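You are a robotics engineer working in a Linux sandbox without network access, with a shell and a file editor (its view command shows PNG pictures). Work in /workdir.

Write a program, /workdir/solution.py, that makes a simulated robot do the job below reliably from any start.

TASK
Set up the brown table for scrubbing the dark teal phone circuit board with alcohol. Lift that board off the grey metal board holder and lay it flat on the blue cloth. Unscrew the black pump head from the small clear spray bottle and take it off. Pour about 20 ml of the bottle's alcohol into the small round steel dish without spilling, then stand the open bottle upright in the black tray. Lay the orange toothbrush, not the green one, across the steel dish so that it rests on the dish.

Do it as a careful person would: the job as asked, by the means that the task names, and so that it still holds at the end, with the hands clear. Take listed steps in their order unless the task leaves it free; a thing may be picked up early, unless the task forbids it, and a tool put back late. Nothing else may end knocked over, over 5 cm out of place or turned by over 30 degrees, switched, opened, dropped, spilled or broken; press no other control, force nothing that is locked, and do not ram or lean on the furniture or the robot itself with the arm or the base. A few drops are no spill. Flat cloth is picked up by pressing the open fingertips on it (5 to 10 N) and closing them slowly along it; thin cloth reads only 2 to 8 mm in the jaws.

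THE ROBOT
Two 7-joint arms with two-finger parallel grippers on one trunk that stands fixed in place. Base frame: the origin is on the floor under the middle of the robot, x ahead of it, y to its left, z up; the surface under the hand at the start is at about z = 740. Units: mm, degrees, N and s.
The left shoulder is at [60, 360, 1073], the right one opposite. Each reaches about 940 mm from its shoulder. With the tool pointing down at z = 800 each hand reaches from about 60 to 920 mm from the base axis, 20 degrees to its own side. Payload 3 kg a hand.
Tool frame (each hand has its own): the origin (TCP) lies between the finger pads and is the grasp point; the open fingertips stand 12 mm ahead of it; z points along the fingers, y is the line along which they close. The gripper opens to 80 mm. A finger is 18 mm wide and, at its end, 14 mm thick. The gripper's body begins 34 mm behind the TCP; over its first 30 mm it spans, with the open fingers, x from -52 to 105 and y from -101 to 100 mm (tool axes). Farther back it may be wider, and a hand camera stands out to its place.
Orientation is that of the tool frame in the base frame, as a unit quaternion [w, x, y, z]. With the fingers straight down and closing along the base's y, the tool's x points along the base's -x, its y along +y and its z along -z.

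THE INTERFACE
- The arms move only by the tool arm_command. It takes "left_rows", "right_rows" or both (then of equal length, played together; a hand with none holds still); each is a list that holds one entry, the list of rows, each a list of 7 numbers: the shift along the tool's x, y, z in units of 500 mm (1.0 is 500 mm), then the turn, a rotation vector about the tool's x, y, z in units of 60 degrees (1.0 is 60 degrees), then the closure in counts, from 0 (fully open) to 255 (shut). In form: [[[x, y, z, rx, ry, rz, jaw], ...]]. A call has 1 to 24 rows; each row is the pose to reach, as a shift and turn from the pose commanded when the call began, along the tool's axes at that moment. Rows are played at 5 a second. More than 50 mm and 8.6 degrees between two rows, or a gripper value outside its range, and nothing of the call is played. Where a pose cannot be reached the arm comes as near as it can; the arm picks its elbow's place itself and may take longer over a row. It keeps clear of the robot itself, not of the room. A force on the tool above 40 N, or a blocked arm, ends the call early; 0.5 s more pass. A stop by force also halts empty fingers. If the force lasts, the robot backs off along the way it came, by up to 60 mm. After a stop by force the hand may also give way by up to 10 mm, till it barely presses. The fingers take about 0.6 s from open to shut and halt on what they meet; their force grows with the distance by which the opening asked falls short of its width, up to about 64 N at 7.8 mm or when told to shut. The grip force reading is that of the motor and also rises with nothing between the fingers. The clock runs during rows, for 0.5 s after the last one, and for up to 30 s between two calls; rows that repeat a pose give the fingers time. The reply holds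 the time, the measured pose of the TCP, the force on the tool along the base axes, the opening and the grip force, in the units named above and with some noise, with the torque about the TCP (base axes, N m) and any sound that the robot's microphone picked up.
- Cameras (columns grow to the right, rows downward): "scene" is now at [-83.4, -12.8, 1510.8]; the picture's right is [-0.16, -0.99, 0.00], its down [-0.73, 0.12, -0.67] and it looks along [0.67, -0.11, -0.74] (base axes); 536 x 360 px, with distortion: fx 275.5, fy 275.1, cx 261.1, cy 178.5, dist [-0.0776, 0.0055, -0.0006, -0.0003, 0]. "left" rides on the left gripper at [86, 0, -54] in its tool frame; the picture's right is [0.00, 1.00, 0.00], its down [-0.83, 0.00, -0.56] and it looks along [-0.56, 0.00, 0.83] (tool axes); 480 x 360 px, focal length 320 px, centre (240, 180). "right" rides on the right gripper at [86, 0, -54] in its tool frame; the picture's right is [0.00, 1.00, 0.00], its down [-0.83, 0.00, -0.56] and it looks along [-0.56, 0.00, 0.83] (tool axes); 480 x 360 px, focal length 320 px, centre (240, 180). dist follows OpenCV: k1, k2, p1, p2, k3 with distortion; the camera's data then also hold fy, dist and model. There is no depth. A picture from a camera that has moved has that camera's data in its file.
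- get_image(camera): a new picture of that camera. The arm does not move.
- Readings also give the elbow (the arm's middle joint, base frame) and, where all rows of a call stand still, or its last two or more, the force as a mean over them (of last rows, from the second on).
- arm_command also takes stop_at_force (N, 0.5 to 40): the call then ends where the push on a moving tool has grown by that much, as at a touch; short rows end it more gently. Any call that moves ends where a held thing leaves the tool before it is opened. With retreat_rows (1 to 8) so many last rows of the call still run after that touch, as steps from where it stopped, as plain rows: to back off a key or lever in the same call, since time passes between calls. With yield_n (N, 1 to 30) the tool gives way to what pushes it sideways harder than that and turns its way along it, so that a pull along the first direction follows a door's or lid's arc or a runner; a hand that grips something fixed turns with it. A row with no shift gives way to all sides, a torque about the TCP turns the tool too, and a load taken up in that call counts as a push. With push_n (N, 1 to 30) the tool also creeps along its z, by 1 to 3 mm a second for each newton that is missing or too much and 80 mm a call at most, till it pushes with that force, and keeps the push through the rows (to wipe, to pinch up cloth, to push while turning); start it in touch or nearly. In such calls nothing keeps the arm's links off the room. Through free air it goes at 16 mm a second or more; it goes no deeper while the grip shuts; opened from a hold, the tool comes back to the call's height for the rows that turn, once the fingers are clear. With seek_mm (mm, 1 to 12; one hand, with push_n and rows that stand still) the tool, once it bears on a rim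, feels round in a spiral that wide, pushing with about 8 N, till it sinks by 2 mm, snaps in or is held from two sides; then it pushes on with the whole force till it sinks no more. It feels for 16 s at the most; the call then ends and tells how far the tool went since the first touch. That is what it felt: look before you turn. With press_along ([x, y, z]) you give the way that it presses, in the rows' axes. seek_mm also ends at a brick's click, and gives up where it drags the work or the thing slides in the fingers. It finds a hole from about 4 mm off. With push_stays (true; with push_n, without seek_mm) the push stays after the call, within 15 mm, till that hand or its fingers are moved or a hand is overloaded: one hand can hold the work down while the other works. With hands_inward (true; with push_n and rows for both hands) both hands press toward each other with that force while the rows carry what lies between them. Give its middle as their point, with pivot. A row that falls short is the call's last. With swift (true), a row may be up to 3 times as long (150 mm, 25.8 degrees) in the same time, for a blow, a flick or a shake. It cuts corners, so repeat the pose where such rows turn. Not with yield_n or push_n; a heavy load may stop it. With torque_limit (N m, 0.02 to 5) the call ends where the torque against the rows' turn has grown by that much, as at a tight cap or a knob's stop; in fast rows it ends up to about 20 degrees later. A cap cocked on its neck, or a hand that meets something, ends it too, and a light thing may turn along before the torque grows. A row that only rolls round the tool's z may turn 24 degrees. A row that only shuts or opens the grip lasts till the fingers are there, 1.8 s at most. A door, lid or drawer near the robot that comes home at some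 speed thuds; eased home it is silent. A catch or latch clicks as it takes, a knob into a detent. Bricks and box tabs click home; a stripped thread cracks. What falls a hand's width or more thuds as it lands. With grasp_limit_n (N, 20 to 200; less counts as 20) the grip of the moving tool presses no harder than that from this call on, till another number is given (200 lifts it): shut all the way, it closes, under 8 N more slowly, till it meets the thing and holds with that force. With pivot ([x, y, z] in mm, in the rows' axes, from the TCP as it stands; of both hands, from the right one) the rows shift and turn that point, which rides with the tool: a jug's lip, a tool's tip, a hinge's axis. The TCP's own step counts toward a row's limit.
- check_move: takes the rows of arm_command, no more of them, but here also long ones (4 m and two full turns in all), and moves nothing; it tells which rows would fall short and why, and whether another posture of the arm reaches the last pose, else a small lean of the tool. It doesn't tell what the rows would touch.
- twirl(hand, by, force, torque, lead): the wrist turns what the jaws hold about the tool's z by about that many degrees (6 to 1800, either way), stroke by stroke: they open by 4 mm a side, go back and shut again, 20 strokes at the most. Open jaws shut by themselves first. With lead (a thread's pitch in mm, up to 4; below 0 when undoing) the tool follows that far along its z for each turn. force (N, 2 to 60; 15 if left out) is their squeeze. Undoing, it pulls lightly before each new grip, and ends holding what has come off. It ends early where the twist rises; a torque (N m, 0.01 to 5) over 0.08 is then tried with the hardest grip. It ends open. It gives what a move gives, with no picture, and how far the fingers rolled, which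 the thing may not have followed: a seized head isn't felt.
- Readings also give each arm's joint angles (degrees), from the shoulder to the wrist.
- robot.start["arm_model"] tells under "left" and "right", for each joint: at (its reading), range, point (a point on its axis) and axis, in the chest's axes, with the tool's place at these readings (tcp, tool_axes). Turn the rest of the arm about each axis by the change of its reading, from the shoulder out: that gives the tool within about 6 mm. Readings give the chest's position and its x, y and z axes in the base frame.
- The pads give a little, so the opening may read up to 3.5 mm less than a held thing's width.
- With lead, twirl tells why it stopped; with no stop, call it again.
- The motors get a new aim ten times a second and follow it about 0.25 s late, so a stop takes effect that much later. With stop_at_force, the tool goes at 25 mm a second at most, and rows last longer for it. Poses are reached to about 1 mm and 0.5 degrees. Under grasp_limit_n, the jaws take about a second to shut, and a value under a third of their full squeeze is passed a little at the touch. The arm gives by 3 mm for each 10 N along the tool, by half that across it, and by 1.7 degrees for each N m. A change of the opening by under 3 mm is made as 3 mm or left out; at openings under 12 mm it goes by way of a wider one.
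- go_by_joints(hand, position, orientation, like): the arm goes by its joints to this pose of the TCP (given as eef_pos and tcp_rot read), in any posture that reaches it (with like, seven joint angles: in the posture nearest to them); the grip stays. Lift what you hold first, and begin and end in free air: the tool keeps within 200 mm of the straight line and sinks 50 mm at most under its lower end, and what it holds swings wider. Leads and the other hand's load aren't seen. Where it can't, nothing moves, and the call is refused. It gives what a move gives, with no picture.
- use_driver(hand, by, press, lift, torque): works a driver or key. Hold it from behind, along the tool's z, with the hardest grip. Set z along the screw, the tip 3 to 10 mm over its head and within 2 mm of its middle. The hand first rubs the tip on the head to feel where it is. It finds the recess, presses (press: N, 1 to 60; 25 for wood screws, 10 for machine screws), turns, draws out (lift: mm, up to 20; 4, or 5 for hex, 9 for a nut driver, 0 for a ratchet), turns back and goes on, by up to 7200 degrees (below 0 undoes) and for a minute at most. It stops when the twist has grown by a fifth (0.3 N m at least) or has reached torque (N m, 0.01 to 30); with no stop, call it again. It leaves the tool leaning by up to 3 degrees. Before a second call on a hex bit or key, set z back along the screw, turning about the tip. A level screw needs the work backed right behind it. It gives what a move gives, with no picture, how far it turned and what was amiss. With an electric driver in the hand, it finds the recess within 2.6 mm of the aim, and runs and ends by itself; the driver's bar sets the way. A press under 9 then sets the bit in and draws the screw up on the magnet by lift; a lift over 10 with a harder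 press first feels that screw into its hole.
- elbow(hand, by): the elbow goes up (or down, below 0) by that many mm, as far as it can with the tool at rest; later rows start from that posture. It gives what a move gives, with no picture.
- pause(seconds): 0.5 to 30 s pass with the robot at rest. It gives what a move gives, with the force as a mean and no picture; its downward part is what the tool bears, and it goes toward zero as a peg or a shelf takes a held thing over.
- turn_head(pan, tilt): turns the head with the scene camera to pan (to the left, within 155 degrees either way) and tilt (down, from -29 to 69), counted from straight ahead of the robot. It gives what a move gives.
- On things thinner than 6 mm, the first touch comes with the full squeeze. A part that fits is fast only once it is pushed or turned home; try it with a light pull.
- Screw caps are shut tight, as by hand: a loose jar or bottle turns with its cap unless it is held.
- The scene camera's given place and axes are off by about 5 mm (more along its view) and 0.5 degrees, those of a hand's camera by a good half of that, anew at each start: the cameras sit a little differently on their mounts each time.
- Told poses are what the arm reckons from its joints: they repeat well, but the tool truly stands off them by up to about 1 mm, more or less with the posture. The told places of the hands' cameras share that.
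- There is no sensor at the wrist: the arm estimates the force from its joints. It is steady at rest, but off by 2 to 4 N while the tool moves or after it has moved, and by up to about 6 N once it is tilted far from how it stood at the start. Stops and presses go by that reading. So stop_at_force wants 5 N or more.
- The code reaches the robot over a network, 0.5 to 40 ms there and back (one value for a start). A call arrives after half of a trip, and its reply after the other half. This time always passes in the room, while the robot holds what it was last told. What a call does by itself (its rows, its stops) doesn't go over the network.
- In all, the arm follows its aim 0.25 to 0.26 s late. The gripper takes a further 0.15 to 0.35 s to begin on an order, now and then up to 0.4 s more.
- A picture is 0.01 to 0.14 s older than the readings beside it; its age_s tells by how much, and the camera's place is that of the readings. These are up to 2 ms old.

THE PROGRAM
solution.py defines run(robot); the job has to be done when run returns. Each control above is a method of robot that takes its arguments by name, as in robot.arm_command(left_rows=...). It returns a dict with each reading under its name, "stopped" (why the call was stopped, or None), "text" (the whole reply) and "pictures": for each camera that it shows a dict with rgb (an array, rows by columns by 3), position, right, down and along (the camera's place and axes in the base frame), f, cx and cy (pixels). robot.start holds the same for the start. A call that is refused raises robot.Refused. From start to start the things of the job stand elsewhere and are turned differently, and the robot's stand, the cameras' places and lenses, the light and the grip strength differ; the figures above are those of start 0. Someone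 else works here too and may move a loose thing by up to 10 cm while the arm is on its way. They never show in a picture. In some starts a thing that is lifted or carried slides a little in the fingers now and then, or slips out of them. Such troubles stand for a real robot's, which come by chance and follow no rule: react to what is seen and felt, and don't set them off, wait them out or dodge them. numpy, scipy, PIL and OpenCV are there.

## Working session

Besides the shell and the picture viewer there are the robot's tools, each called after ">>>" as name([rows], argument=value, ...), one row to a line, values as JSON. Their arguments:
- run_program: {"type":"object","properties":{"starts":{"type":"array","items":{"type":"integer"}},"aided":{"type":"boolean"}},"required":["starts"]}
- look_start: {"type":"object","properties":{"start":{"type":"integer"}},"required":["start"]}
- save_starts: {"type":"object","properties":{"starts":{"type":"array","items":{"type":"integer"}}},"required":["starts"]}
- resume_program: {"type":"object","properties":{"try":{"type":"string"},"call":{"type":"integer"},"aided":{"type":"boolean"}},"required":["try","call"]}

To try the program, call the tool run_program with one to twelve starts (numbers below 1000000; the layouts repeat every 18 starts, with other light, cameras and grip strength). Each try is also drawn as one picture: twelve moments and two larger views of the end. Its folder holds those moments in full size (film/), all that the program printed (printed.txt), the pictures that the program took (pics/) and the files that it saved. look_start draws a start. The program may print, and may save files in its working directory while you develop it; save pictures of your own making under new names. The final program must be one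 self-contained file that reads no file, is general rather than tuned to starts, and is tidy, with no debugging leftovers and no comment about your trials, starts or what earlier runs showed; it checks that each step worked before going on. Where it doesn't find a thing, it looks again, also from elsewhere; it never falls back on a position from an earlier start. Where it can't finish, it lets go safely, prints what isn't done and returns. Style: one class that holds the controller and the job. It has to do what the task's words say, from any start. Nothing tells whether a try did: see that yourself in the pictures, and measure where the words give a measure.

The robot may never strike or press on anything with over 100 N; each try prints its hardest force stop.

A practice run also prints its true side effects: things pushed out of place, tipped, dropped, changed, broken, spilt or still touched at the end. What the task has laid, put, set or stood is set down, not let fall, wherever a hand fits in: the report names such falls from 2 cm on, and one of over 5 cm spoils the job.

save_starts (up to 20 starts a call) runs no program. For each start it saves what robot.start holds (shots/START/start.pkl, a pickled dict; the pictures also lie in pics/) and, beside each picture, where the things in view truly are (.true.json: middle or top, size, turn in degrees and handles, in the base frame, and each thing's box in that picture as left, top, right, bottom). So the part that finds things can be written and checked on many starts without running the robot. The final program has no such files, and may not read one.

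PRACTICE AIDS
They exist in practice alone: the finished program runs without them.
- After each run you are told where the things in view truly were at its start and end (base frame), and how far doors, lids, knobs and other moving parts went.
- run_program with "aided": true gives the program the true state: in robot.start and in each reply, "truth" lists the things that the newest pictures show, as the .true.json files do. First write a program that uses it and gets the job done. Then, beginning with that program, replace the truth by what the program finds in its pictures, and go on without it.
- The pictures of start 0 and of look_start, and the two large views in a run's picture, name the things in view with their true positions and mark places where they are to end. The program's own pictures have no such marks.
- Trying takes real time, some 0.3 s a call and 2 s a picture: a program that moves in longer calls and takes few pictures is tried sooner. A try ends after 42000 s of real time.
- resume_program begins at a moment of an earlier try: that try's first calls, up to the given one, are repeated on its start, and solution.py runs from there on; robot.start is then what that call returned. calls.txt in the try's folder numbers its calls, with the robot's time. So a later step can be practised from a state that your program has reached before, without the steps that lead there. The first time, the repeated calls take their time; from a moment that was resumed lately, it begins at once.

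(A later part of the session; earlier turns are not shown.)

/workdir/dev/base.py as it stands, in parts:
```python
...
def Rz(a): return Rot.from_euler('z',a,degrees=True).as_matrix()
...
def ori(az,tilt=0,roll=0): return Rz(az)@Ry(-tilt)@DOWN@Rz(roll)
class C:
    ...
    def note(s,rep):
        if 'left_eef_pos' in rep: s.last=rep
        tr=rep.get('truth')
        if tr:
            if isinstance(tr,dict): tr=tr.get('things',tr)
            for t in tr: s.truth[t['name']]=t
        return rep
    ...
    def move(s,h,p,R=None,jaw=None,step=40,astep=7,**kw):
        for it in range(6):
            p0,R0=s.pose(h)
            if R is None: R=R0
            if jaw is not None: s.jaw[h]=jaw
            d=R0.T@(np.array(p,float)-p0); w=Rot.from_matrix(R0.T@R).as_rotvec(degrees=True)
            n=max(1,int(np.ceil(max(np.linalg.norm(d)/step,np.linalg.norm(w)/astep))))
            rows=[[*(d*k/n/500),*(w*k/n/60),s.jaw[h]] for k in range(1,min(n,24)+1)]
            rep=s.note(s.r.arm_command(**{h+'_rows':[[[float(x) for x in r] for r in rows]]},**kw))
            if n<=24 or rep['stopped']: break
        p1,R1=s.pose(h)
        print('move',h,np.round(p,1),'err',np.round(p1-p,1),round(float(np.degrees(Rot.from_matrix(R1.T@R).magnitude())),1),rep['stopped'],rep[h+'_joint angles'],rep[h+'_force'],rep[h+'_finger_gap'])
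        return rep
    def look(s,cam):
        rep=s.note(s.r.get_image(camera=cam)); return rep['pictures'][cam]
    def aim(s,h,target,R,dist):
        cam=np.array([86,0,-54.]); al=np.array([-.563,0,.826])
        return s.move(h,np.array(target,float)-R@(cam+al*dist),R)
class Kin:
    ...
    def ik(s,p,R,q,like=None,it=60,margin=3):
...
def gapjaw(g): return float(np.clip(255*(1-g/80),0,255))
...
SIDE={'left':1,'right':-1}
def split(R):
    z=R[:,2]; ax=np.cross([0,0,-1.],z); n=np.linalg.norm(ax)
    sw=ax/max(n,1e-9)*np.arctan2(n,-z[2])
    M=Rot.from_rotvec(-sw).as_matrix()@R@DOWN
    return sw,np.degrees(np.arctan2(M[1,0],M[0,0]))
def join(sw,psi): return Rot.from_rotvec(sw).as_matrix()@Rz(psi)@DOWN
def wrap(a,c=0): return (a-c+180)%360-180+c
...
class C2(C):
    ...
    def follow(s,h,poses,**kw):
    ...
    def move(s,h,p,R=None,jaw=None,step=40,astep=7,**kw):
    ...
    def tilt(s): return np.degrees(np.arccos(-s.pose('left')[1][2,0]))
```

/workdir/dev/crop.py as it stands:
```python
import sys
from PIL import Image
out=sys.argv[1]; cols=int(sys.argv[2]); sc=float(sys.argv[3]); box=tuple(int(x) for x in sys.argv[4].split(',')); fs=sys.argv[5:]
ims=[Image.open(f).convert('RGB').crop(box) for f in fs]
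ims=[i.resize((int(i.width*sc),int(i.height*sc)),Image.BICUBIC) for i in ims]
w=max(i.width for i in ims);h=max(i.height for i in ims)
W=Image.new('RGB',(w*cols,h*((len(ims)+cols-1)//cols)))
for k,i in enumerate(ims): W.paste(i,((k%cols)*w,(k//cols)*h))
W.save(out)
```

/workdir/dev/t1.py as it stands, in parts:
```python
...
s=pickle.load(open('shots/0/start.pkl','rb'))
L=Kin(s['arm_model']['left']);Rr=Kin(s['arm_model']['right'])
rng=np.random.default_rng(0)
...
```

>>> resume_program(try="008_start0", call=59)

```text
start 0: the program ran to its end; ended at 124 s after 15 calls; force stops 1, the hardest at 46 N; side effects: spray bottle tipped; spray bottle is still touched; something was spilt; picture: runs/009_start0/film.png
truly, at the start (base frame, mm): phone mainboard middle [549.0, 350.0, 766.0], turned -90.0 degrees; microfibre cloth middle [703.0, 48.0, 743.0], its own corners [[605.0, 141.0, 743.0], [609.0, -45.0, 743.0], [795.0, -42.0, 743.0], [791.0, 143.0, 743.0]], 100% lying open; small spray bottle middle [528.0, 0.0, 792.0], turned -90.0 degrees; steel parts dish middle [447.0, 62.0, 749.0], turned -167.0 degrees; black board tray top [694.0, -191.0, 744.0], turned -112.0 degrees; toothbrush middle [438.0, -250.0, 748.0], turned -76.0 degrees; spray pump head middle [528.0, 0.0, 800.0], turned -90.0 degrees; right holder jaw middle [549.0, 321.0, 757.0], slid to 0.0 (shut -4.0, open 16.0); flat precision screwdriver middle [756.0, 194.0, 746.0], turned 14.0 degrees; cross precision screwdriver middle [771.0, 240.0, 746.0], turned -6.0 degrees; circuit board holder middle [529.0, 350.0, 752.0], turned -90.0 degrees; left holder jaw middle [549.0, 379.0, 757.0], slid to 0.0 (shut -4.0, open 16.0); holder screw knob middle [549.0, 393.0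, 751.0], turned to 0.0 degrees (shut -480.0, open 1920.0); cotton swab middle [726.0, 368.0, 742.0], turned -96.0 degrees; chip clamp slider middle [501.0, 395.0, 757.0], slid to 0.0 (shut 0.0, open 20.0); cotton swab middle [688.0, 429.0, 742.0], turned -138.0 degrees
truly, at the end (base frame, mm): phone mainboard middle [549.0, 350.0, 766.0], turned -90.0 degrees; microfibre cloth middle [703.0, 48.0, 743.0], its own corners [[605.0, 141.0, 743.0], [609.0, -45.0, 743.0], [795.0, -42.0, 743.0], [791.0, 143.0, 743.0]], 100% lying open; small spray bottle middle [449.0, 86.0, 819.0], turned -87.0 degrees; steel parts dish middle [447.0, 62.0, 749.0], turned -167.0 degrees; black board tray top [694.0, -191.0, 744.0], turned -112.0 degrees; toothbrush middle [438.0, -250.0, 748.0], turned -76.0 degrees; right holder jaw middle [549.0, 321.0, 757.0], slid to 0.0 (shut -4.0, open 16.0); circuit board holder middle [529.0, 350.0, 752.0], turned -90.0 degrees; flat precision screwdriver middle [756.0, 194.0, 746.0], turned 14.0 degrees; left holder jaw middle [549.0, 379.0, 757.0], slid to 0.0 (shut -4.0, open 16.0); chip clamp slider middle [501.0, 395.0, 757.0], slid to 0.0 (shut 0.0, open 20.0); holder screw knob middle [549.0, 393.0, 751.0], turned to 0.0 degrees (shut -480.0, open 1920.0); board tray middle [694.0, -191.0, 747.0], turned -112.0 degrees; spray pump head middle [560.0, -373.0, 753.0], turned -180.0 degrees
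truly, parts that move: right holder jaw slides from -4 (shut) to 16 (open) mm: 0 at the start, 0 to 0 on the way, 0 at the end; left holder jaw slides from -4 (shut) to 16 (open) mm: 0 at the start, 0 to 0 on the way, 0 at the end; holder screw knob turns from -480 (shut) to 1920 (open) degrees: 0 at the start, 0 to 0 on the way, 0 at the end; chip clamp slider slides from 0 (shut) to 20 (open) mm: 0 at the start, 0 to 0 on the way, 0 at the end; spray button slides from 0 (shut) to 4 (open) mm: -0 at the start, -0 to -0 on the way, -0 at the end; cleaner lid turns from 0 (shut) to 105 (open) degrees: -0 at the start, -0 to -0 on the way, -0 at the end
move left [457. 117. 777.] err [2.1 3.7 0.7] 2.0 [  26   23    6  140   60   17 -124] 36.3
SHORT left None [459.2 126.4 780.9] [456.72429795 117.14923417 781.        ]
87.80408014893811 115.1
70.43100039231872 116.2
SHORT left stopped in row 7 (right hand): the force on the tool passed its limit at 46 N (the readings are from after the stop) (hand on the other arm); the commanded pose is now the measured one [449.1  95.5 808.6] [446.82635182  61.01519225 874.        ]
move left [447.  61. 874.] err [  2.3  34.5 -65.4] 39.4 [   8   23   14  138   78   46 -147] 36.3
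SHORT right None [520.1  45.1 893.5] [506.46269213  51.51512303 900.76      ]
move right [506.  52. 901.] err [13.6 -6.4 -7.3] 12.2 [  -3   37   47  107  -20   54 -120] 80.0
```

```bash
cd /workdir; python3 dev/crop.py pics/a.png 3 1.8 90,50,400,290 $(ls runs/009_start0/pics/*right.png | tail -7 | head -6) 
```

```text
(no output)
```

View /workdir/pics/a.png

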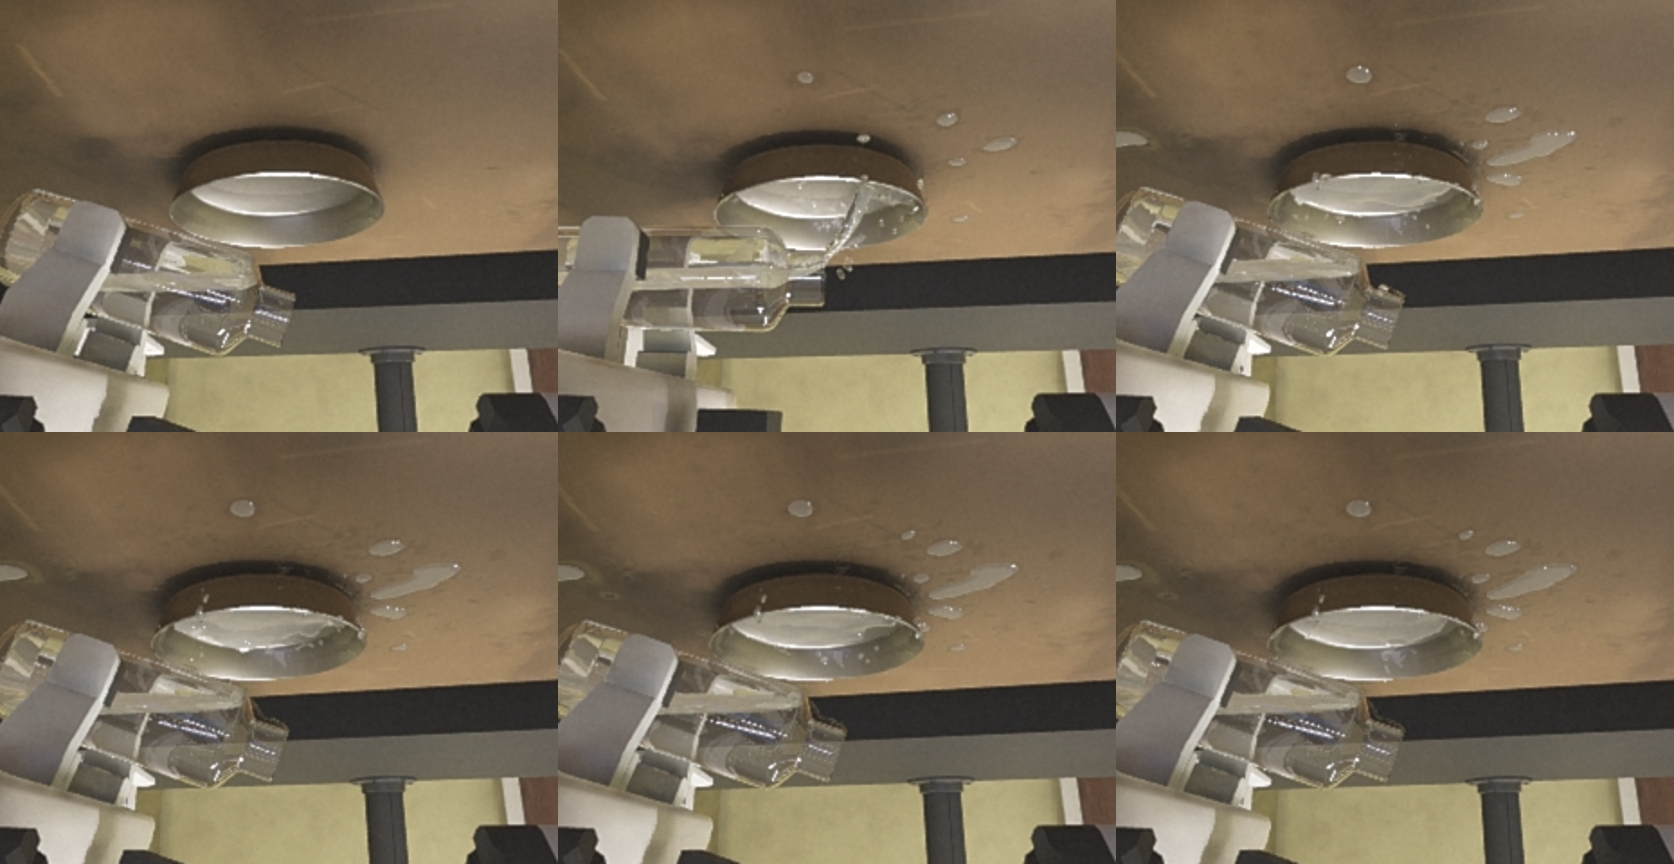

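```bash
cd /workdir; cat > dev/pour.py <<'EOF'
exec(open('/workdir/dev/base.py').read())
D=np.array([447,62,740.]); az=-100; d=Rz(az)[:,0]
PROF=np.array([(s,np.interp(s,[0,15,17,20,24,104],[10.5,10.5,13.5,17,19,19])) for s in np.arange(0,104.1,.5)])
def lip_h(th,fwd,clear=2.5):
    t=np.radians(th); s,r=PROF.T
    x=fwd-s*np.sin(t)+(r-9)*np.cos(t); z=-s*np.cos(t)-(r-9)*np.sin(t)
    need=clear+np.where(np.abs(x+40)<=clear,19,0)+np.where(x>-40,6,0)*(np.abs(x+40)>clear)
    return float((need-z).max())
def pose(th,h=None,fwd=10,clear=2.5):
    R=ori(az,90-th)
    if h is None: h=lip_h(th,fwd,clear)
    lip=D+d*fwd+[0,0,h]
    return lip-R@np.array([-66,0,9.]),R
def finish(c,fwd):
    c.note(c.r.pause(seconds=1.5))
    c.move('left',*pose(55,90,fwd),astep=4)
    c.move('left',*pose(30,140,fwd-20),astep=5)
    c.move('left',*pose(0,230,fwd-60),astep=5)
    c.note(c.r.pause(seconds=1.5))
    c.look('right')
EOF
python3 -c "
exec(open('/workdir/dev/pour.py').read())
for f in (-28,-22,-10,0,10): print(f,[round(lip_h(t,f)) for t in (70,75,80,84,88,92,96,100,110)])"
cat > solution.py <<'EOF'
exec(open('/workdir/dev/pour.py').read())
def run(robot):
    c=C2(robot); c.jaw={'left':255,'right':0}
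    c.move('right',[520,-250,950],ori(90))
    c.move('right',[660,-150,900],ori(150,20))
    c.aim('right',D+[0,10,30],ori(150,25),300); c.look('right')
    fwd=-28
    c.move('left',*pose(70,fwd=fwd),astep=2,step=10)
    c.follow('left',[pose(t,fwd=fwd) for t in (74,78,82,86,89,89,89)])
    print(c.tilt(),c.last['t']); c.look('right')
    c.follow('left',[pose(t,fwd=fwd) for t in (84,77,70)])
    print(c.tilt(),c.last['t']); c.look('right')
    finish(c,fwd)
EOF
```

```text
-28 [47, 39, 30, 25, 24, 23, 22, 21, 19]
-22 [47, 39, 34, 32, 30, 29, 27, 25, 21]
-10 [47, 40, 37, 35, 33, 31, 29, 27, 22]
0 [47, 43, 39, 36, 33, 30, 28, 25, 18]
10 [51, 46, 41, 37, 33, 30, 27, 23, 15]
```

>>> resume_program(try="008_start0", call=53)

```text
start 0: the program ran to its end; ended at 122 s after 16 calls; force stops 0; side effects: spray bottle is still touched; picture: runs/010_start0/film.png
truly, at the start (base frame, mm): phone mainboard middle [549.0, 350.0, 766.0], turned -90.0 degrees; microfibre cloth middle [703.0, 48.0, 743.0], its own corners [[605.0, 141.0, 743.0], [609.0, -45.0, 743.0], [795.0, -42.0, 743.0], [791.0, 143.0, 743.0]], 100% lying open; small spray bottle middle [528.0, 0.0, 792.0], turned -90.0 degrees; steel parts dish middle [447.0, 62.0, 749.0], turned -167.0 degrees; black board tray top [694.0, -191.0, 744.0], turned -112.0 degrees; toothbrush middle [438.0, -250.0, 748.0], turned -76.0 degrees; spray pump head middle [528.0, 0.0, 800.0], turned -90.0 degrees; right holder jaw middle [549.0, 321.0, 757.0], slid to 0.0 (shut -4.0, open 16.0); flat precision screwdriver middle [756.0, 194.0, 746.0], turned 14.0 degrees; cross precision screwdriver middle [771.0, 240.0, 746.0], turned -6.0 degrees; circuit board holder middle [529.0, 350.0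, 752.0], turned -90.0 degrees; left holder jaw middle [549.0, 379.0, 757.0], slid to 0.0 (shut -4.0, open 16.0); holder screw knob middle [549.0, 393.0, 751.0], turned to 0.0 degrees (shut -480.0, open 1920.0); cotton swab middle [726.0, 368.0, 742.0], turned -96.0 degrees; chip clamp slider middle [501.0, 395.0, 757.0], slid to 0.0 (shut 0.0, open 20.0); cotton swab middle [688.0, 429.0, 742.0], turned -138.0 degrees
truly, at the end (base frame, mm): phone mainboard middle [549.0, 350.0, 766.0], turned -90.0 degrees; microfibre cloth middle [703.0, 48.0, 743.0], its own corners [[605.0, 141.0, 743.0], [609.0, -45.0, 743.0], [795.0, -42.0, 743.0], [791.0, 143.0, 743.0]], 100% lying open; small spray bottle middle [463.0, 157.0, 918.0], turned -87.0 degrees; steel parts dish middle [447.0, 62.0, 749.0], turned -167.0 degrees; black board tray top [694.0, -191.0, 744.0], turned -112.0 degrees; toothbrush middle [438.0, -250.0, 748.0], turned -76.0 degrees; chip clamp lever middle [497.0, 333.0, 757.0], turned to 0.0 degrees (shut 0.0, open 80.0); right holder jaw middle [549.0, 321.0, 757.0], slid to 0.0 (shut -4.0, open 16.0); circuit board holder middle [529.0, 350.0, 752.0], turned -90.0 degrees; board tray middle [694.0, -191.0, 747.0], turned -112.0 degrees; chip clamp slider middle [501.0, 395.0, 757.0], slid to 0.0 (shut 0.0, open 20.0); flat precision screwdriver middle [756.0, 194.0, 746.0], turned 14.0 degrees; spray pump head middle [560.0, -373.0, 753.0], turned -180.0 degrees
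truly, parts that move: right holder jaw slides from -4 (shut) to 16 (open) mm: 0 at the start, 0 to 0 on the way, 0 at the end; left holder jaw slides from -4 (shut) to 16 (open) mm: 0 at the start, 0 to 0 on the way, 0 at the end; holder screw knob turns from -480 (shut) to 1920 (open) degrees: 0 at the start, 0 to 0 on the way, 0 at the end; chip clamp slider slides from 0 (shut) to 20 (open) mm: 0 at the start, 0 to 0 on the way, 0 at the end; spray button slides from 0 (shut) to 4 (open) mm: -0 at the start, -0 to -0 on the way, -0 at the end; cleaner lid turns from 0 (shut) to 105 (open) degrees: -0 at the start, -0 to -0 on the way, -0 at the end; chip clamp lever turns from 0 (shut) to 80 (open) degrees: 0 at the start, 0 to 0 on the way, 0 at the end
move right [ 520. -250.  950.] err [ 0.2 -0.6  0. ] 0.2 [-22  -3  35 141   2  41 -78] 80.0
move right [ 660. -150.  900.] err [ 0.4 -0.8  0.4] 0.3 [ -18   43   42   93  -13   68 -125] 80.0
move right [583.  -7. 911.] err [ 1.4 -1.3  0.3] 0.4 [ -10   42   46   97   -8   64 -114] 80.0
move left [463. 154. 773.] err [ 0.1 -1.   0.5] 0.3 [  23   23    5  141   61   20 -131] 36.3
89.0589703912181 111.9
69.90636998990632 113.1
move left [462. 148. 800.] err [ 0.3 -1.2  0.2] 0.3 [  12   20   10  141   71   33 -144] 36.3
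move left [462. 149. 827.] err [-0.5 -0.3  0.5] 0.5 [   0   22   10  139   77   59 -158] 36.3
move left [464. 158. 904.] err [-0.9 -0.4  0.1] 0.2 [ -11   26   10  136   78   90 -161] 36.3
```

```bash
cd /workdir; python3 dev/crop.py pics/a.png 4 1.8 110,60,370,290 $(ls runs/010_start0/pics/*right.png | tail -4) 
```

```text
(no output)
```

View /workdir/pics/a.png

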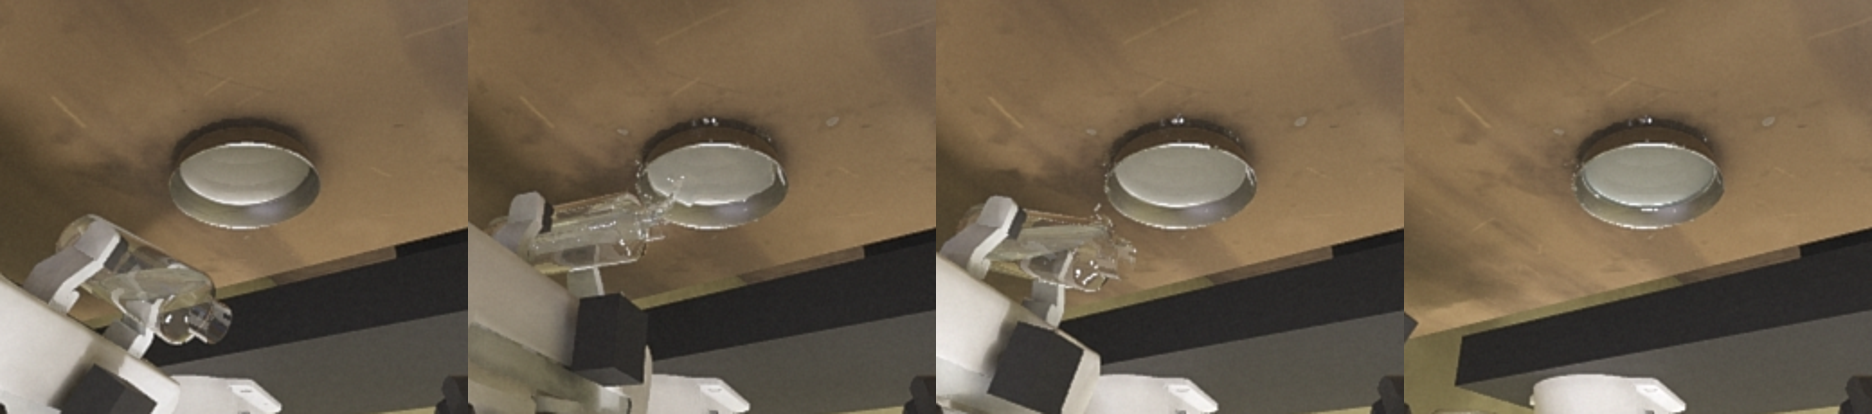

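```bash
cd /workdir; cat > dev/aided.py <<'EOF'
exec(open('/workdir/dev/base.py').read())
TABLE=740.
PROF=np.array([(s,np.interp(s,[0,15,17,20,24,104],[10.5,10.5,13.5,17,19,19])) for s in np.arange(0,104.1,.5)])
def lip_h(th,fwd,clear=2.5):
    t=np.radians(th); s,r=PROF.T
    x=fwd-s*np.sin(t)+(r-9)*np.cos(t); z=-s*np.cos(t)-(r-9)*np.sin(t)
    need=clear+np.where(np.abs(x+40)<=clear,19,0)+np.where(x>-40,6,0)*(np.abs(x+40)>clear)
    return float((need-z).max())
KEYS=['phone mainboard','microfibre cloth','small spray bottle','spray pump head','steel parts dish','black board tray','toothbrush','circuit board holder']
class A(C2):
    def __init__(s,robot):
        s.prev={}; super().__init__(robot); s.kin={h:Kin(pickle.load(open('/workdir/shots/0/start.pkl','rb'))['arm_model'][h]) for h in SIDE}; s.log=[]; s.quiet=True
    def look(s,cam,tag=''):
        rep=s.note(s.r.get_image(camera=cam)); pic=rep['pictures'][cam]
        s.log.append(dict(tag=tag,cam=cam,pic=pic,state={k:v for k,v in rep.items() if k not in('pictures','text')},truth=dict(s.truth)))
        out=[]
        for t in rep.get('truth',[]):
            if t['name'] in KEYS:
                v=(tuple(t.get('centre',t.get('top'))),t.get('yaw'),t.get('tilt'))
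                o=s.prev.get(t['name'])
                if o is not None and (np.abs(np.subtract(v[0],o[0])).max()>1.5 or v[2]!=o[2]): out.append(f"{t['name'].split()[-1]} {np.int_(v[0])} y{v[1]} t{v[2]}")
                s.prev[t['name']]=v
        print(f"[{rep['t']}] {tag} {cam} L{np.int_(s.pose('left')[0])} {rep['left_finger_gap']} R{np.int_(s.pose('right')[0])} {rep['right_finger_gap']} |",'; '.join(out))
        return pic
    def where(s,n):
        t=s.truth[n]; return np.array(t.get('centre',t.get('top')),float),t.get('yaw',0)
    def solve(s,h,p,R):
        sg=SIDE[h]; head=np.degrees(np.arctan2(p[1]-360*sg,p[0]-60)); sw,psi=split(R); psi=wrap(psi,head-45*sg)
        K=s.kin[h]; q=np.array([-sg*head,25,0,115,0,40,np.clip(sg*(psi-head),-200,110)])
        like=q.copy()
        for u in (0.5,1):
            q,e,P=K.ik(np.array(p,float),join(sw*u,psi),q,like=like,it=25)
        m=min(np.minimum(q-K.rng[:,0],K.rng[:,1]-q).min(),q[3]-30)
        return (m if e<1 else -e),q
    def grip(s,h,gap=None,force=None):
        kw={} if force is None else dict(grasp_limit_n=force)
        s.jaw[h]=255 if gap is None else gapjaw(gap)
        rep=s.follow(h,[s.cmd[h]]*3,**kw); return rep[h+'_finger_gap']
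    def park(s,h): s.move(h,[400,400*SIDE[h],1100],ori(0))
    def rise(s,h,z): p,R=s.cmd[h]; s.move(h,[p[0],p[1],max(z,p[2])],step=20)
    def hover(s,h,name,fn,tag):
        for k in range(4):
            w=s.where(name); p,R=fn(*w); s.move(h,p,R); s.look(h,tag)
            if np.linalg.norm(s.where(name)[0]-w[0])<3: return p,R
            print('MOVED',name)
        return p,R
    def board(s):
        b,yaw=s.where('phone mainboard')
        s.aim('left',b,ori(-20),250); s.look('left','board_far')
        def fn(b,yaw): return b+Rz(yaw)@[-5,0,0]+[0,0,60],ori(wrap(2*yaw,-180)/2,15)
        s.jaw['left']=gapjaw(64)
        p,R=s.hover('left','phone mainboard',fn,'board_near')
        g=p.copy(); g[2]=762.5; g-=R[:,2]*12
        s.move('left',g+[0,0,15],R,step=20); s.look('left','board_pre')
        rep=s.move('left',g,R,step=3,stop_at_force=6)
        print('board gap',s.grip('left',force=20),s.pose('left')[0])
        s.move('left',g+[0,0,25],step=6); s.look('left','board_held')
        s.move('left',g+[0,0,130],step=20); s.look('left','board_held')
        def place(cl,_):
            best=None
            for back in np.arange(0,60,10):
                u=cl[:2]-[60,360]; az=np.degrees(np.arctan2(u[1],u[0])); q=cl.copy(); q[:2]-=u/np.linalg.norm(u)*back
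                q[2]=745+g[2]-764.5
                if s.solve('left',q,ori(az,15))[0]>8: break
            print('back',back)
            return q+[0,0,150 if not s.low else 60],ori(az,15)
        s.low=False; p,R=s.hover('left','microfibre cloth',place,'cloth_far')
        s.low=True; p,R=s.hover('left','microfibre cloth',place,'cloth_near')
        s.move('left',p-[0,0,45],step=15)
        s.move('left',p-[0,0,66],step=3,stop_at_force=5); print('board down',s.pose('left')[0][2]-(p[2]-60))
        s.grip('left',64); s.rise('left',850); s.look('left','board_done')
        s.rise('left',960)
    def bottle(s):
        S=np.array([560,-30,885.]); RL=ori(-100,90); s.S=S; s.RL=RL
        s.move('left',[560,300,1000],ori(-90,30))
        s.move('left',S-RL[:,2]*220,RL)
        b,_=s.where('small spray bottle')
        s.aim('right',b+[0,0,50],ori(10),260); s.look('right','bottle_far')
        s.jaw['right']=gapjaw(60)
        p,R=s.hover('right','small spray bottle',lambda b,y:(np.r_[b[:2],905],ori(-10)),'bottle_near')
        g=np.r_[p[:2],843.]
        s.move('right',g,step=10); s.look('right','bottle_pre')
        print('cap gap',s.grip('right',force=40))
        s.move('right',g+[0,0,30],step=8); s.look('right','bottle_held')
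        s.move('right',S+[0,0,65],step=20); s.look('right','bottle_held')
        s.level('level0')
        s.move('left',S-RL[:,2]*60,RL); s.look('left','take_near')
        s.move('left',S,RL,step=15)
        print('body gap',s.grip('left',force=60)); s.look('left','left_held')
        for k in range(3):
            rep=s.note(s.r.twirl(hand='right',by=-720,force=40,lead=-3,torque=1.5)); s.cmd['right']=s.pose('right')
            print(rep['stopped'],rep.get('fingers rolled'),rep['text'].splitlines()[-1])
            if 'come off' in rep['text']: break
        s.look('right','twirled'); s.look('left','left_held')
        p,R=s.pose('right')
        s.move('right',[p[0],p[1],S[2]+65+2],step=1,stop_at_force=5)
        s.grip('right',60); s.look('right','cap_loose')
        s.rise('right',1040)
        s.move('right',[S[0],S[1]-120,1040],ori(90,0))
        s.move('right',[S[0],S[1]-140,1040],ori(0,0))
        RR=ori(100,90,180); G=S+[0,0,70]
        s.move('right',[S[0],S[1]-200,1020],ori(-60,0))
        s.move('right',G-RR[:,2]*150,RR); print(s.last['right_joint angles']); s.look('right','cap_side_far')
        s.move('right',G-RR[:,2]*50,RR); s.look('right','cap_side_near')
        s.move('right',G,RR,step=12)
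        print('cap gap',s.grip('right',force=30))
        s.move('right',G+[0,0,15],step=5); s.move('right',G+[0,0,115],step=15); s.look('right','pump_held')
        s.move('right',G+[0,0,115]-RR[:,2]*120,step=20)
        # free spot
        obs=[(s.where('steel parts dish')[0],75),(s.where('microfibre cloth')[0],130),(s.where('black board tray')[0],125),(s.where('circuit board holder')[0],90)]
        tb,ty=s.where('toothbrush'); obs+=[(tb+Rz(ty)@[u,0,0],25) for u in range(-90,91,30)]
        best=None
        x0=b[0]
        for x in np.arange(x0-70,x0+130,20):
            for y in range(-330,60,20):
                for az in (-60,-30,0,30,60,90):
                    pts=[np.array([x,y,0])+Rz(az)@[u,0,0] for u in (-30,0,30,60,95)]
                    d=min(np.linalg.norm((q-o)[:2])-r for q in pts for o,r in obs)
                    sc=min(d,60)-abs(y+150)*.02-abs(az)*.02
                    if best is None or sc>best[0]: best=(sc,x,y,az)
        _,x,y,az=best; print('spot',best)
        s.move('right',[560,-250,930],ori(-40))
        s.move('right',[x,y,830],ori(az)); s.look('right','pump_over')
        s.move('right',[x,y,765],step=20); s.move('right',[x,y,748],step=3,stop_at_force=5)
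        s.grip('right',50); s.rise('right',850); s.look('right','pump_done')
    def level(s,tag):
        R=ori(-100,56); c=s.S+[0,0,10]
        keep=s.cmd['left']
        s.aim('left',c,R,170); s.look('left',tag)
        s.move('left',s.S-s.RL[:,2]*120,s.RL); s.look('left',tag+'b')
    def pour(s,top=89,hold=3):
        D,_=s.where('steel parts dish')
        if s.solve('right',D+[-30,-60,170],ori(45))[0]>0:
            s.rise('right',950); s.move('right',[500,-200,1000],ori(30))
        s.park('right'); s.look('scene','prepour')
        obs=[(s.where('microfibre cloth')[0],120),(s.where('black board tray')[0],115),(s.where('spray pump head')[0],80)]
        hc,_=s.where('circuit board holder'); obs+=[(hc+[u,v,0],25) for u in (-25,25) for v in (-45,0,45,65)]
        tb,ty=s.where('toothbrush'); obs+=[(tb+Rz(ty)@[u,0,0],10) for u in range(-90,91,30)]
        def pose(D,az,th,h=None,fwd=-28):
            R=ori(az,90-th); lip=np.r_[D[:2],TABLE]+Rz(az)[:,0]*fwd+[0,0,lip_h(th,fwd) if h is None else h]
            return lip-R@np.array([-66,0,9.]),R
        def choose(D):
            best=None
            for az in range(-180,31,15):
                d=min(np.linalg.norm((D-Rz(az)[:,0]*u-o)[:2])-r for u in (60,90,120,140) for o,r in obs)
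                m=min(s.solve('left',*pose(D,az,th))[0] for th in (55,90))
                sc=min(d,55)+min(m,15)*3-abs(az+100)*.05
                if best is None or sc>best[0]: best=(sc,az,d,m)
            print('pour az',best); return best[1]
        for k in range(3):
            D,_=s.where('steel parts dish'); az=choose(D)
            p,R=s.cmd['left']; s.move('left',p,ori(-100,45),astep=4) if k==0 else None
            s.move('left',*pose(D,az,50,170,-110),step=20,astep=4); s.look('left','dish_left')
            s.move('left',*pose(D,az,60,90,-40),step=15,astep=4); s.look('left','dish_left2'); s.look('scene','pour')
            if np.linalg.norm(s.where('steel parts dish')[0]-D)<3: break
            print('MOVED dish'); s.rise('left',900)
        s.move('left',*pose(D,az,70),astep=2,step=10)
        s.follow('left',[pose(D,az,t) for t in [74,78,82,86]+[top]*hold]); print('tilt',s.tilt())
        s.follow('left',[pose(D,az,t) for t in (84,77,70)])
        s.note(s.r.pause(seconds=2)); s.look('left','poured')
        s.move('left',*pose(D,az,50,130),step=15,astep=4)
        s.move('left',s.S,ori(-100,45),step=20,astep=4); s.move('left',s.S,s.RL,astep=4); s.look('left','left_held')
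    def tray(s):
        S=s.S; RN=ori(-10,25,0); RN=Rot.from_rotvec(-25*ori(-10)[:,1],degrees=True).as_matrix()@ori(-10)
        N=S+[0,0,59]+np.array([0,0,2.])
        s.jaw['right']=gapjaw(55)
        s.move('right',N-RN[:,2]*70+[0,0,30],RN); s.look('right','neck_far')
        s.move('right',N-RN[:,2]*40,RN,step=15); s.look('right','neck_near')
        s.move('right',N,RN,step=10); s.look('right','neck_pre')
        print('neck gap',s.grip('right',force=40),s.last['right_joint angles'])
        s.grip('left',80); s.move('left',S-s.RL[:,2]*60,step=15); s.look('right','neck_held')
        s.level('level1')
        s.move('left',[560,300,1000],ori(-90,30)); s.park('left')
        def fn(t,yaw):
            u=t[:2]-[60,-360]; az0=np.degrees(np.arctan2(u[1],u[0]))
            for back in (0,15,30,45):
                q=t.copy(); q[:2]-=u/np.linalg.norm(u)*back; q[2]=744+99
                m,az=max((min(s.solve('right',q,ori(az0+a,25))[0],20)-abs(a)*.05,az0+a) for a in (0,30,60,90))
                if m>8: break
            print('tray',back,az,m)
            return q+[0,0,s.up],ori(az,25)
        s.up=100; s.hover('right','black board tray',fn,'tray_far')
        s.up=40; p,R=s.hover('right','black board tray',fn,'tray_near')
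        s.move('right',p-[0,0,30],step=10); s.move('right',p-[0,0,46],step=2,stop_at_force=5); print('bottle down',s.pose('right')[0][2])
        s.grip('right',55); p,R=s.cmd['right']; s.move('right',p-R[:,2]*60,step=12); s.look('right','tray_done'); s.rise('right',960)
    def brush(s):
        tb,ty=s.where('toothbrush')
        s.aim('right',tb,ori(10),280); s.look('right','brush_far')
        D,_=s.where('steel parts dish')
        tilt=0 if s.solve('right',np.r_[D[:2],770],ori(40))[0]>15 else 20
        def fn(tb,ty):
            g=tb+Rz(ty)@[s.off,0,0]; g[2]=741.5+12+(3 if tilt else 0)
            m,az=max((min(s.solve('right',g,ori(a,tilt))[0],30)-abs(wrap(a-30))*.05,a) for a in (ty,ty+180))
            return g+[0,0,70],ori(az,tilt)
        s.off=-12; s.jaw['right']=gapjaw(40)
        p,R=s.hover('right','toothbrush',fn,'brush_near')
        s.move('right',p-[0,0,55],step=20); s.look('right','brush_pre'); s.move('right',p-[0,0,70],step=3,stop_at_force=6)
        print('brush gap',s.grip('right',force=25),s.pose('right')[0]); z=s.cmd['right'][0][2]
        s.move('right',p-[0,0,45],step=6); s.look('right','brush_held'); s.rise('right',900); s.look('right','brush_held')
        def fn(D,_):
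            az=np.degrees(np.arctan2(D[1]+360,D[0]-60)); return np.r_[D[:2],z+19+s.up],ori(az,tilt)
        s.up=130; s.hover('right','steel parts dish',fn,'brushdish_far')
        s.up=50; p,R=s.hover('right','steel parts dish',fn,'brushdish_near')
        s.move('right',p-[0,0,42],step=15); s.move('right',p-[0,0,58],step=2,stop_at_force=5); print('brush down',s.pose('right')[0][2]-z)
        s.grip('right',30); s.move('right',p,step=10); s.rise('right',900); s.look('right','brush_done')
        s.park('right'); s.look('scene','end')
    def all(s):
        try:
            s.park('left'); s.park('right'); s.note(s.r.turn_head(pan=-3,tilt=50)); s.look('scene','survey')
            s.board(); s.bottle(); s.pour(); s.tray(); s.brush()
        finally:
            pickle.dump(s.log,open('log.pkl','wb'))
EOF
cat > solution.py <<'EOF'
exec(open('/workdir/dev/aided.py').read())
def run(robot): A(robot).all()
EOF
```

```text
(no output)
```

>>> run_program(starts=[1], aided=true)

```text
start 1: the program crashed; ended at 5 s after 4 calls; force stops 0; side effects: none; picture: runs/011_start1/film.png
truly, at the start (base frame, mm): phone mainboard middle [621.0, 221.0, 766.0], turned -90.0 degrees; microfibre cloth middle [803.0, -52.0, 743.0], its own corners [[705.0, 41.0, 743.0], [709.0, -145.0, 743.0], [895.0, -142.0, 743.0], [891.0, 43.0, 743.0]], 100% lying open; small spray bottle middle [600.0, -129.0, 792.0], turned -90.0 degrees; steel parts dish middle [620.0, 79.0, 749.0], turned 16.0 degrees; black board tray top [651.0, -495.0, 744.0], turned 29.0 degrees; toothbrush middle [702.0, -288.0, 748.0], turned 52.0 degrees; spray button middle [600.0, -129.0, 865.0], slid to -0.0 (shut 0.0, open 4.0); spray pump head middle [600.0, -129.0, 800.0],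 turned -90.0 degrees; right holder jaw middle [621.0, 192.0, 757.0], slid to 0.0 (shut -4.0, open 16.0); left holder jaw middle [621.0, 250.0, 757.0], slid to 0.0 (shut -4.0, open 16.0); chip clamp lever middle [569.0, 204.0, 757.0], turned to 0.0 degrees (shut 0.0, open 80.0); circuit board holder middle [601.0, 221.0, 752.0], turned -90.0 degrees; holder screw knob middle [621.0, 264.0, 751.0], turned to 0.0 degrees (shut -480.0, open 1920.0); chip clamp slider middle [573.0, 266.0, 757.0], slid to 0.0 (shut 0.0, open 20.0); cotton swab middle [788.0, 329.0, 742.0], turned -138.0 degrees; cotton swab middle [826.0, 268.0, 742.0], turned -96.0 degrees
truly, at the end (base frame, mm): phone mainboard middle [621.0, 221.0, 766.0], turned -90.0 degrees; microfibre cloth middle [803.0, -52.0, 743.0], its own corners [[705.0, 41.0, 743.0], [709.0, -145.0, 743.0], [895.0, -142.0, 743.0], [891.0, 43.0, 743.0]], 100% lying open; small spray bottle middle [600.0, -129.0, 792.0], turned -90.0 degrees; steel parts dish middle [620.0, 79.0, 749.0], turned 16.0 degrees; black board tray top [651.0, -495.0, 744.0], turned 29.0 degrees; toothbrush middle [702.0, -288.0, 748.0], turned 52.0 degrees; chip clamp slider middle [573.0, 266.0, 757.0], slid to 0.0 (shut 0.0, open 20.0); spray button middle [600.0, -129.0, 865.0], slid to -0.0 (shut 0.0, open 4.0); spray pump head middle [600.0, -129.0, 800.0], turned -90.0 degrees; chip clamp lever middle [569.0, 204.0, 757.0], turned to 0.0 degrees (shut 0.0, open 80.0); holder screw knob middle [621.0, 264.0, 751.0], turned to 0.0 degrees (shut -480.0, open 1920.0); left holder jaw middle [621.0, 250.0, 757.0], slid to 0.0 (shut -4.0, open 16.0); circuit board holder middle [601.0, 221.0, 752.0], turned -90.0 degrees; board tray middle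 [651.0, -495.0, 747.0], turned 29.0 degrees
truly, parts that move: spray button slides from 0 (shut) to 4 (open) mm: -0 at the start, -0 to -0 on the way, -0 at the end; right holder jaw slides from -4 (shut) to 16 (open) mm: 0 at the start, 0 to 0 on the way, 0 at the end; left holder jaw slides from -4 (shut) to 16 (open) mm: 0 at the start, 0 to 0 on the way, 0 at the end; chip clamp lever turns from 0 (shut) to 80 (open) degrees: 0 at the start, 0 to 0 on the way, 0 at the end; holder screw knob turns from -480 (shut) to 1920 (open) degrees: 0 at the start, 0 to 0 on the way, 0 at the end; chip clamp slider slides from 0 (shut) to 20 (open) mm: 0 at the start, 0 to 0 on the way, 0 at the end; cleaner lid turns from 0 (shut) to 105 (open) degrees: -0 at the start, -0 to -0 on the way, -0 at the end
Traceback (most recent call last):
  File "solution.py", line 2, in run
    def run(robot): A(robot).all()
                    ~~~~~~~~~~~~^^
  File "<string>", line 209, in all
  File "<string>", line 23, in look
KeyError: 't'
```

```bash
cd /workdir; python3 - <<'EOF'
s=open('dev/aided.py').read()
s=s.replace("state={k:v for k,v in rep.items() if","state={k:v for k,v in s.last.items() if")
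s=s.replace("""[{rep['t']}]""","""[{s.last['t']}]""").replace("{rep['left_finger_gap']}","{s.last['left_finger_gap']}").replace("{rep['right_finger_gap']}","{s.last['right_finger_gap']}")
open('dev/aided.py','w').write(s)
EOF
```

```text
(no output)
```

>>> run_program(starts=[1], aided=true)

```text
start 1: the program ran to its end; ended at 241 s after 146 calls; force stops 0; side effects: none; picture: runs/012_start1/film.png
truly, at the start (base frame, mm): phone mainboard middle [621.0, 221.0, 766.0], turned -90.0 degrees; microfibre cloth middle [803.0, -52.0, 743.0], its own corners [[705.0, 41.0, 743.0], [709.0, -145.0, 743.0], [895.0, -142.0, 743.0], [891.0, 43.0, 743.0]], 100% lying open; small spray bottle middle [600.0, -129.0, 792.0], turned -90.0 degrees; steel parts dish middle [620.0, 79.0, 749.0], turned 16.0 degrees; black board tray top [651.0, -495.0, 744.0], turned 29.0 degrees; toothbrush middle [702.0, -288.0, 748.0], turned 52.0 degrees; spray button middle [600.0, -129.0, 865.0], slid to -0.0 (shut 0.0, open 4.0); spray pump head middle [600.0, -129.0, 800.0], turned -90.0 degrees; right holder jaw middle [621.0, 192.0, 757.0], slid to 0.0 (shut -4.0, open 16.0); left holder jaw middle [621.0, 250.0, 757.0], slid to 0.0 (shut -4.0, open 16.0); chip clamp lever middle [569.0, 204.0, 757.0], turned to 0.0 degrees (shut 0.0, open 80.0); circuit board holder middle [601.0, 221.0, 752.0], turned -90.0 degrees; holder screw knob middle [621.0, 264.0, 751.0], turned to 0.0 degrees (shut -480.0, open 1920.0); chip clamp slider middle [573.0, 266.0, 757.0], slid to 0.0 (shut 0.0, open 20.0); cotton swab middle [788.0, 329.0, 742.0], turned -138.0 degrees; cotton swab middle [826.0, 268.0, 742.0], turned -96.0 degrees
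truly, at the end (base frame, mm): phone mainboard middle [802.0, -53.0, 747.0], turned -28.0 degrees; microfibre cloth middle [802.0, -52.0, 743.0], its own corners [[706.0, 38.0, 743.0], [708.0, -146.0, 743.0], [891.0, -140.0, 743.0], [890.0, 43.0, 743.0]], 100% lying open; small spray bottle middle [647.0, -495.0, 796.0], turned -90.0 degrees; steel parts dish middle [620.0, 79.0, 749.0], turned 16.0 degrees; black board tray top [651.0, -495.0, 744.0], turned 29.0 degrees; toothbrush middle [631.0, 87.0, 761.0], turned 38.0 degrees; holder screw knob middle [621.0, 264.0, 751.0], turned to 0.0 degrees (shut -480.0, open 1920.0); left holder jaw middle [621.0, 250.0, 757.0], slid to -0.0 (shut -4.0, open 16.0); circuit board holder middle [601.0, 221.0, 752.0], turned -90.0 degrees; spray button middle [509.0, -146.0, 753.0], slid to -0.0 (shut 0.0, open 4.0); board tray middle [651.0, -495.0, 747.0], turned 29.0 degrees; spray pump head middle [574.0, -147.0, 753.0], turned -90.0 degrees
truly, parts that move: spray button slides from 0 (shut) to 4 (open) mm: -0 at the start, -0 to -0 on the way, -0 at the end; right holder jaw slides from -4 (shut) to 16 (open) mm: 0 at the start, 0 to 0 on the way, 0 at the end; left holder jaw slides from -4 (shut) to 16 (open) mm: 0 at the start, 0 to 0 on the way, -0 at the end; chip clamp lever turns from 0 (shut) to 80 (open) degrees: 0 at the start, 0 to 0 on the way, 0 at the end; holder screw knob turns from -480 (shut) to 1920 (open) degrees: 0 at the start, 0 to 0 on the way, 0 at the end; chip clamp slider slides from 0 (shut) to 20 (open) mm: 0 at the start, 0 to 0 on the way, 0 at the end; cleaner lid turns from 0 (shut) to 105 (open) degrees: -0 at the start, -0 to -0 on the way, -0 at the end; cleaner start button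 slides from 0 (shut) to 2 (open) mm: -0 at the start, -0 to -0 on the way, -0 at the end
k_pre right L[558 -29 884] 35.9 R[559 -29 946] 55.1 | 
SHORT right None [560.3 -29.9 952.1] [560. -30. 946.]
neck gap 17.9 [-70.0, -44.9, 105.4, 125.6, 45.5, 31.1, 19.6]
[192.7] neck_held right L[569  29 884] 79.6 R[559 -30 945] 17.9 | bottle [557 -30 890] y-87.0 t0
SHORT left None [574.5  51.9 927.5] [573.38396631  45.90424479 935.27549589]
[194.3] level1 left L[574  51 927] 79.6 R[559 -31 954] 17.9 | bottle [558 -27 899] y-87.0 t4
SHORT left None [579.1  83.6 893.3] [580.83778132  88.17693036 885.        ]
[195.9] level1b left L[579  83 893] 79.6 R[559 -29 945] 17.9 | bottle [557 -30 890] y-87.0 t0; toothbrush [930 300 748] y-82.0 t0
tray 0 -12.86710414001906 20.0
SHORT right None [ 651.2 -494.9  937. ] [ 651. -495.  943.]
[205.9] tray_far right L[ 400  399 1099] 79.6 R[ 651 -494  937] 17.9 | bottle [ 649 -495  882] y-90.0 t1; toothbrush [ 702 -288  748] y52.0 t0
tray 0 -12.86710414001906 20.0
[206.9] tray_near right L[ 400  399 1099] 79.6 R[ 650 -495  882] 17.9 | bottle [ 648 -495  828] y-90.0 t1
SHORT right stopped in row 3 (right hand): the force on the tool changed by as much as was asked; the commanded pose now lies on the row's line, as far along as the tool got [ 650.7 -495.1  851.3] [ 651. -495.  837.]
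bottle down 851.3
[212.5] tray_done right L[ 401  399 1099] 79.6 R[ 625 -489  906] 54.9 | bottle [ 647 -495  796] y-90.0 t0
[215.5] brush_far right L[ 401  399 1099] 79.6 R[ 631 -300  925] 54.9 | 
[217.5] brush_near right L[ 401  399 1099] 79.6 R[ 695 -297  823] 40.9 | 
[218.8] brush_pre right L[ 401  399 1099] 79.6 R[ 694 -297  768] 40.9 | 
brush gap 12.3 [ 695.4 -297.6  753.9]
[224.6] brush_held right L[ 401  399 1099] 79.6 R[ 694 -297  779] 12.3 | toothbrush [ 702 -288  773] y52.0 t0
[226.5] brush_held right L[ 401  399 1099] 79.6 R[ 694 -297  900] 12.3 | toothbrush [ 702 -288  895] y52.0 t0
[229.1] brushdish_far right L[ 400  399 1099] 79.6 R[621  79 901] 12.3 | toothbrush [631  87 896] y38.0 t0
[230.0] brushdish_near right L[ 400  399 1100] 79.6 R[621  79 823] 12.3 | toothbrush [630  87 817] y38.0 t0; toothbrush [930 300 748] y-82.0 t0
SHORT right stopped in row 8 (right hand): the force on the tool changed by as much as was asked; the commanded pose now lies on the row's line, as far along as the tool got [621.6  79.  769.8] [620.   79.  764.5]
brush down 16.299999999999955
[237.8] brush_done right L[ 401  399 1099] 79.6 R[620  78 899] 30.2 | toothbrush [631  87 761] y38.0 t6
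[241.3] end scene L[ 401  399 1099] 79.6 R[ 398 -399 1098] 30.2 |
```

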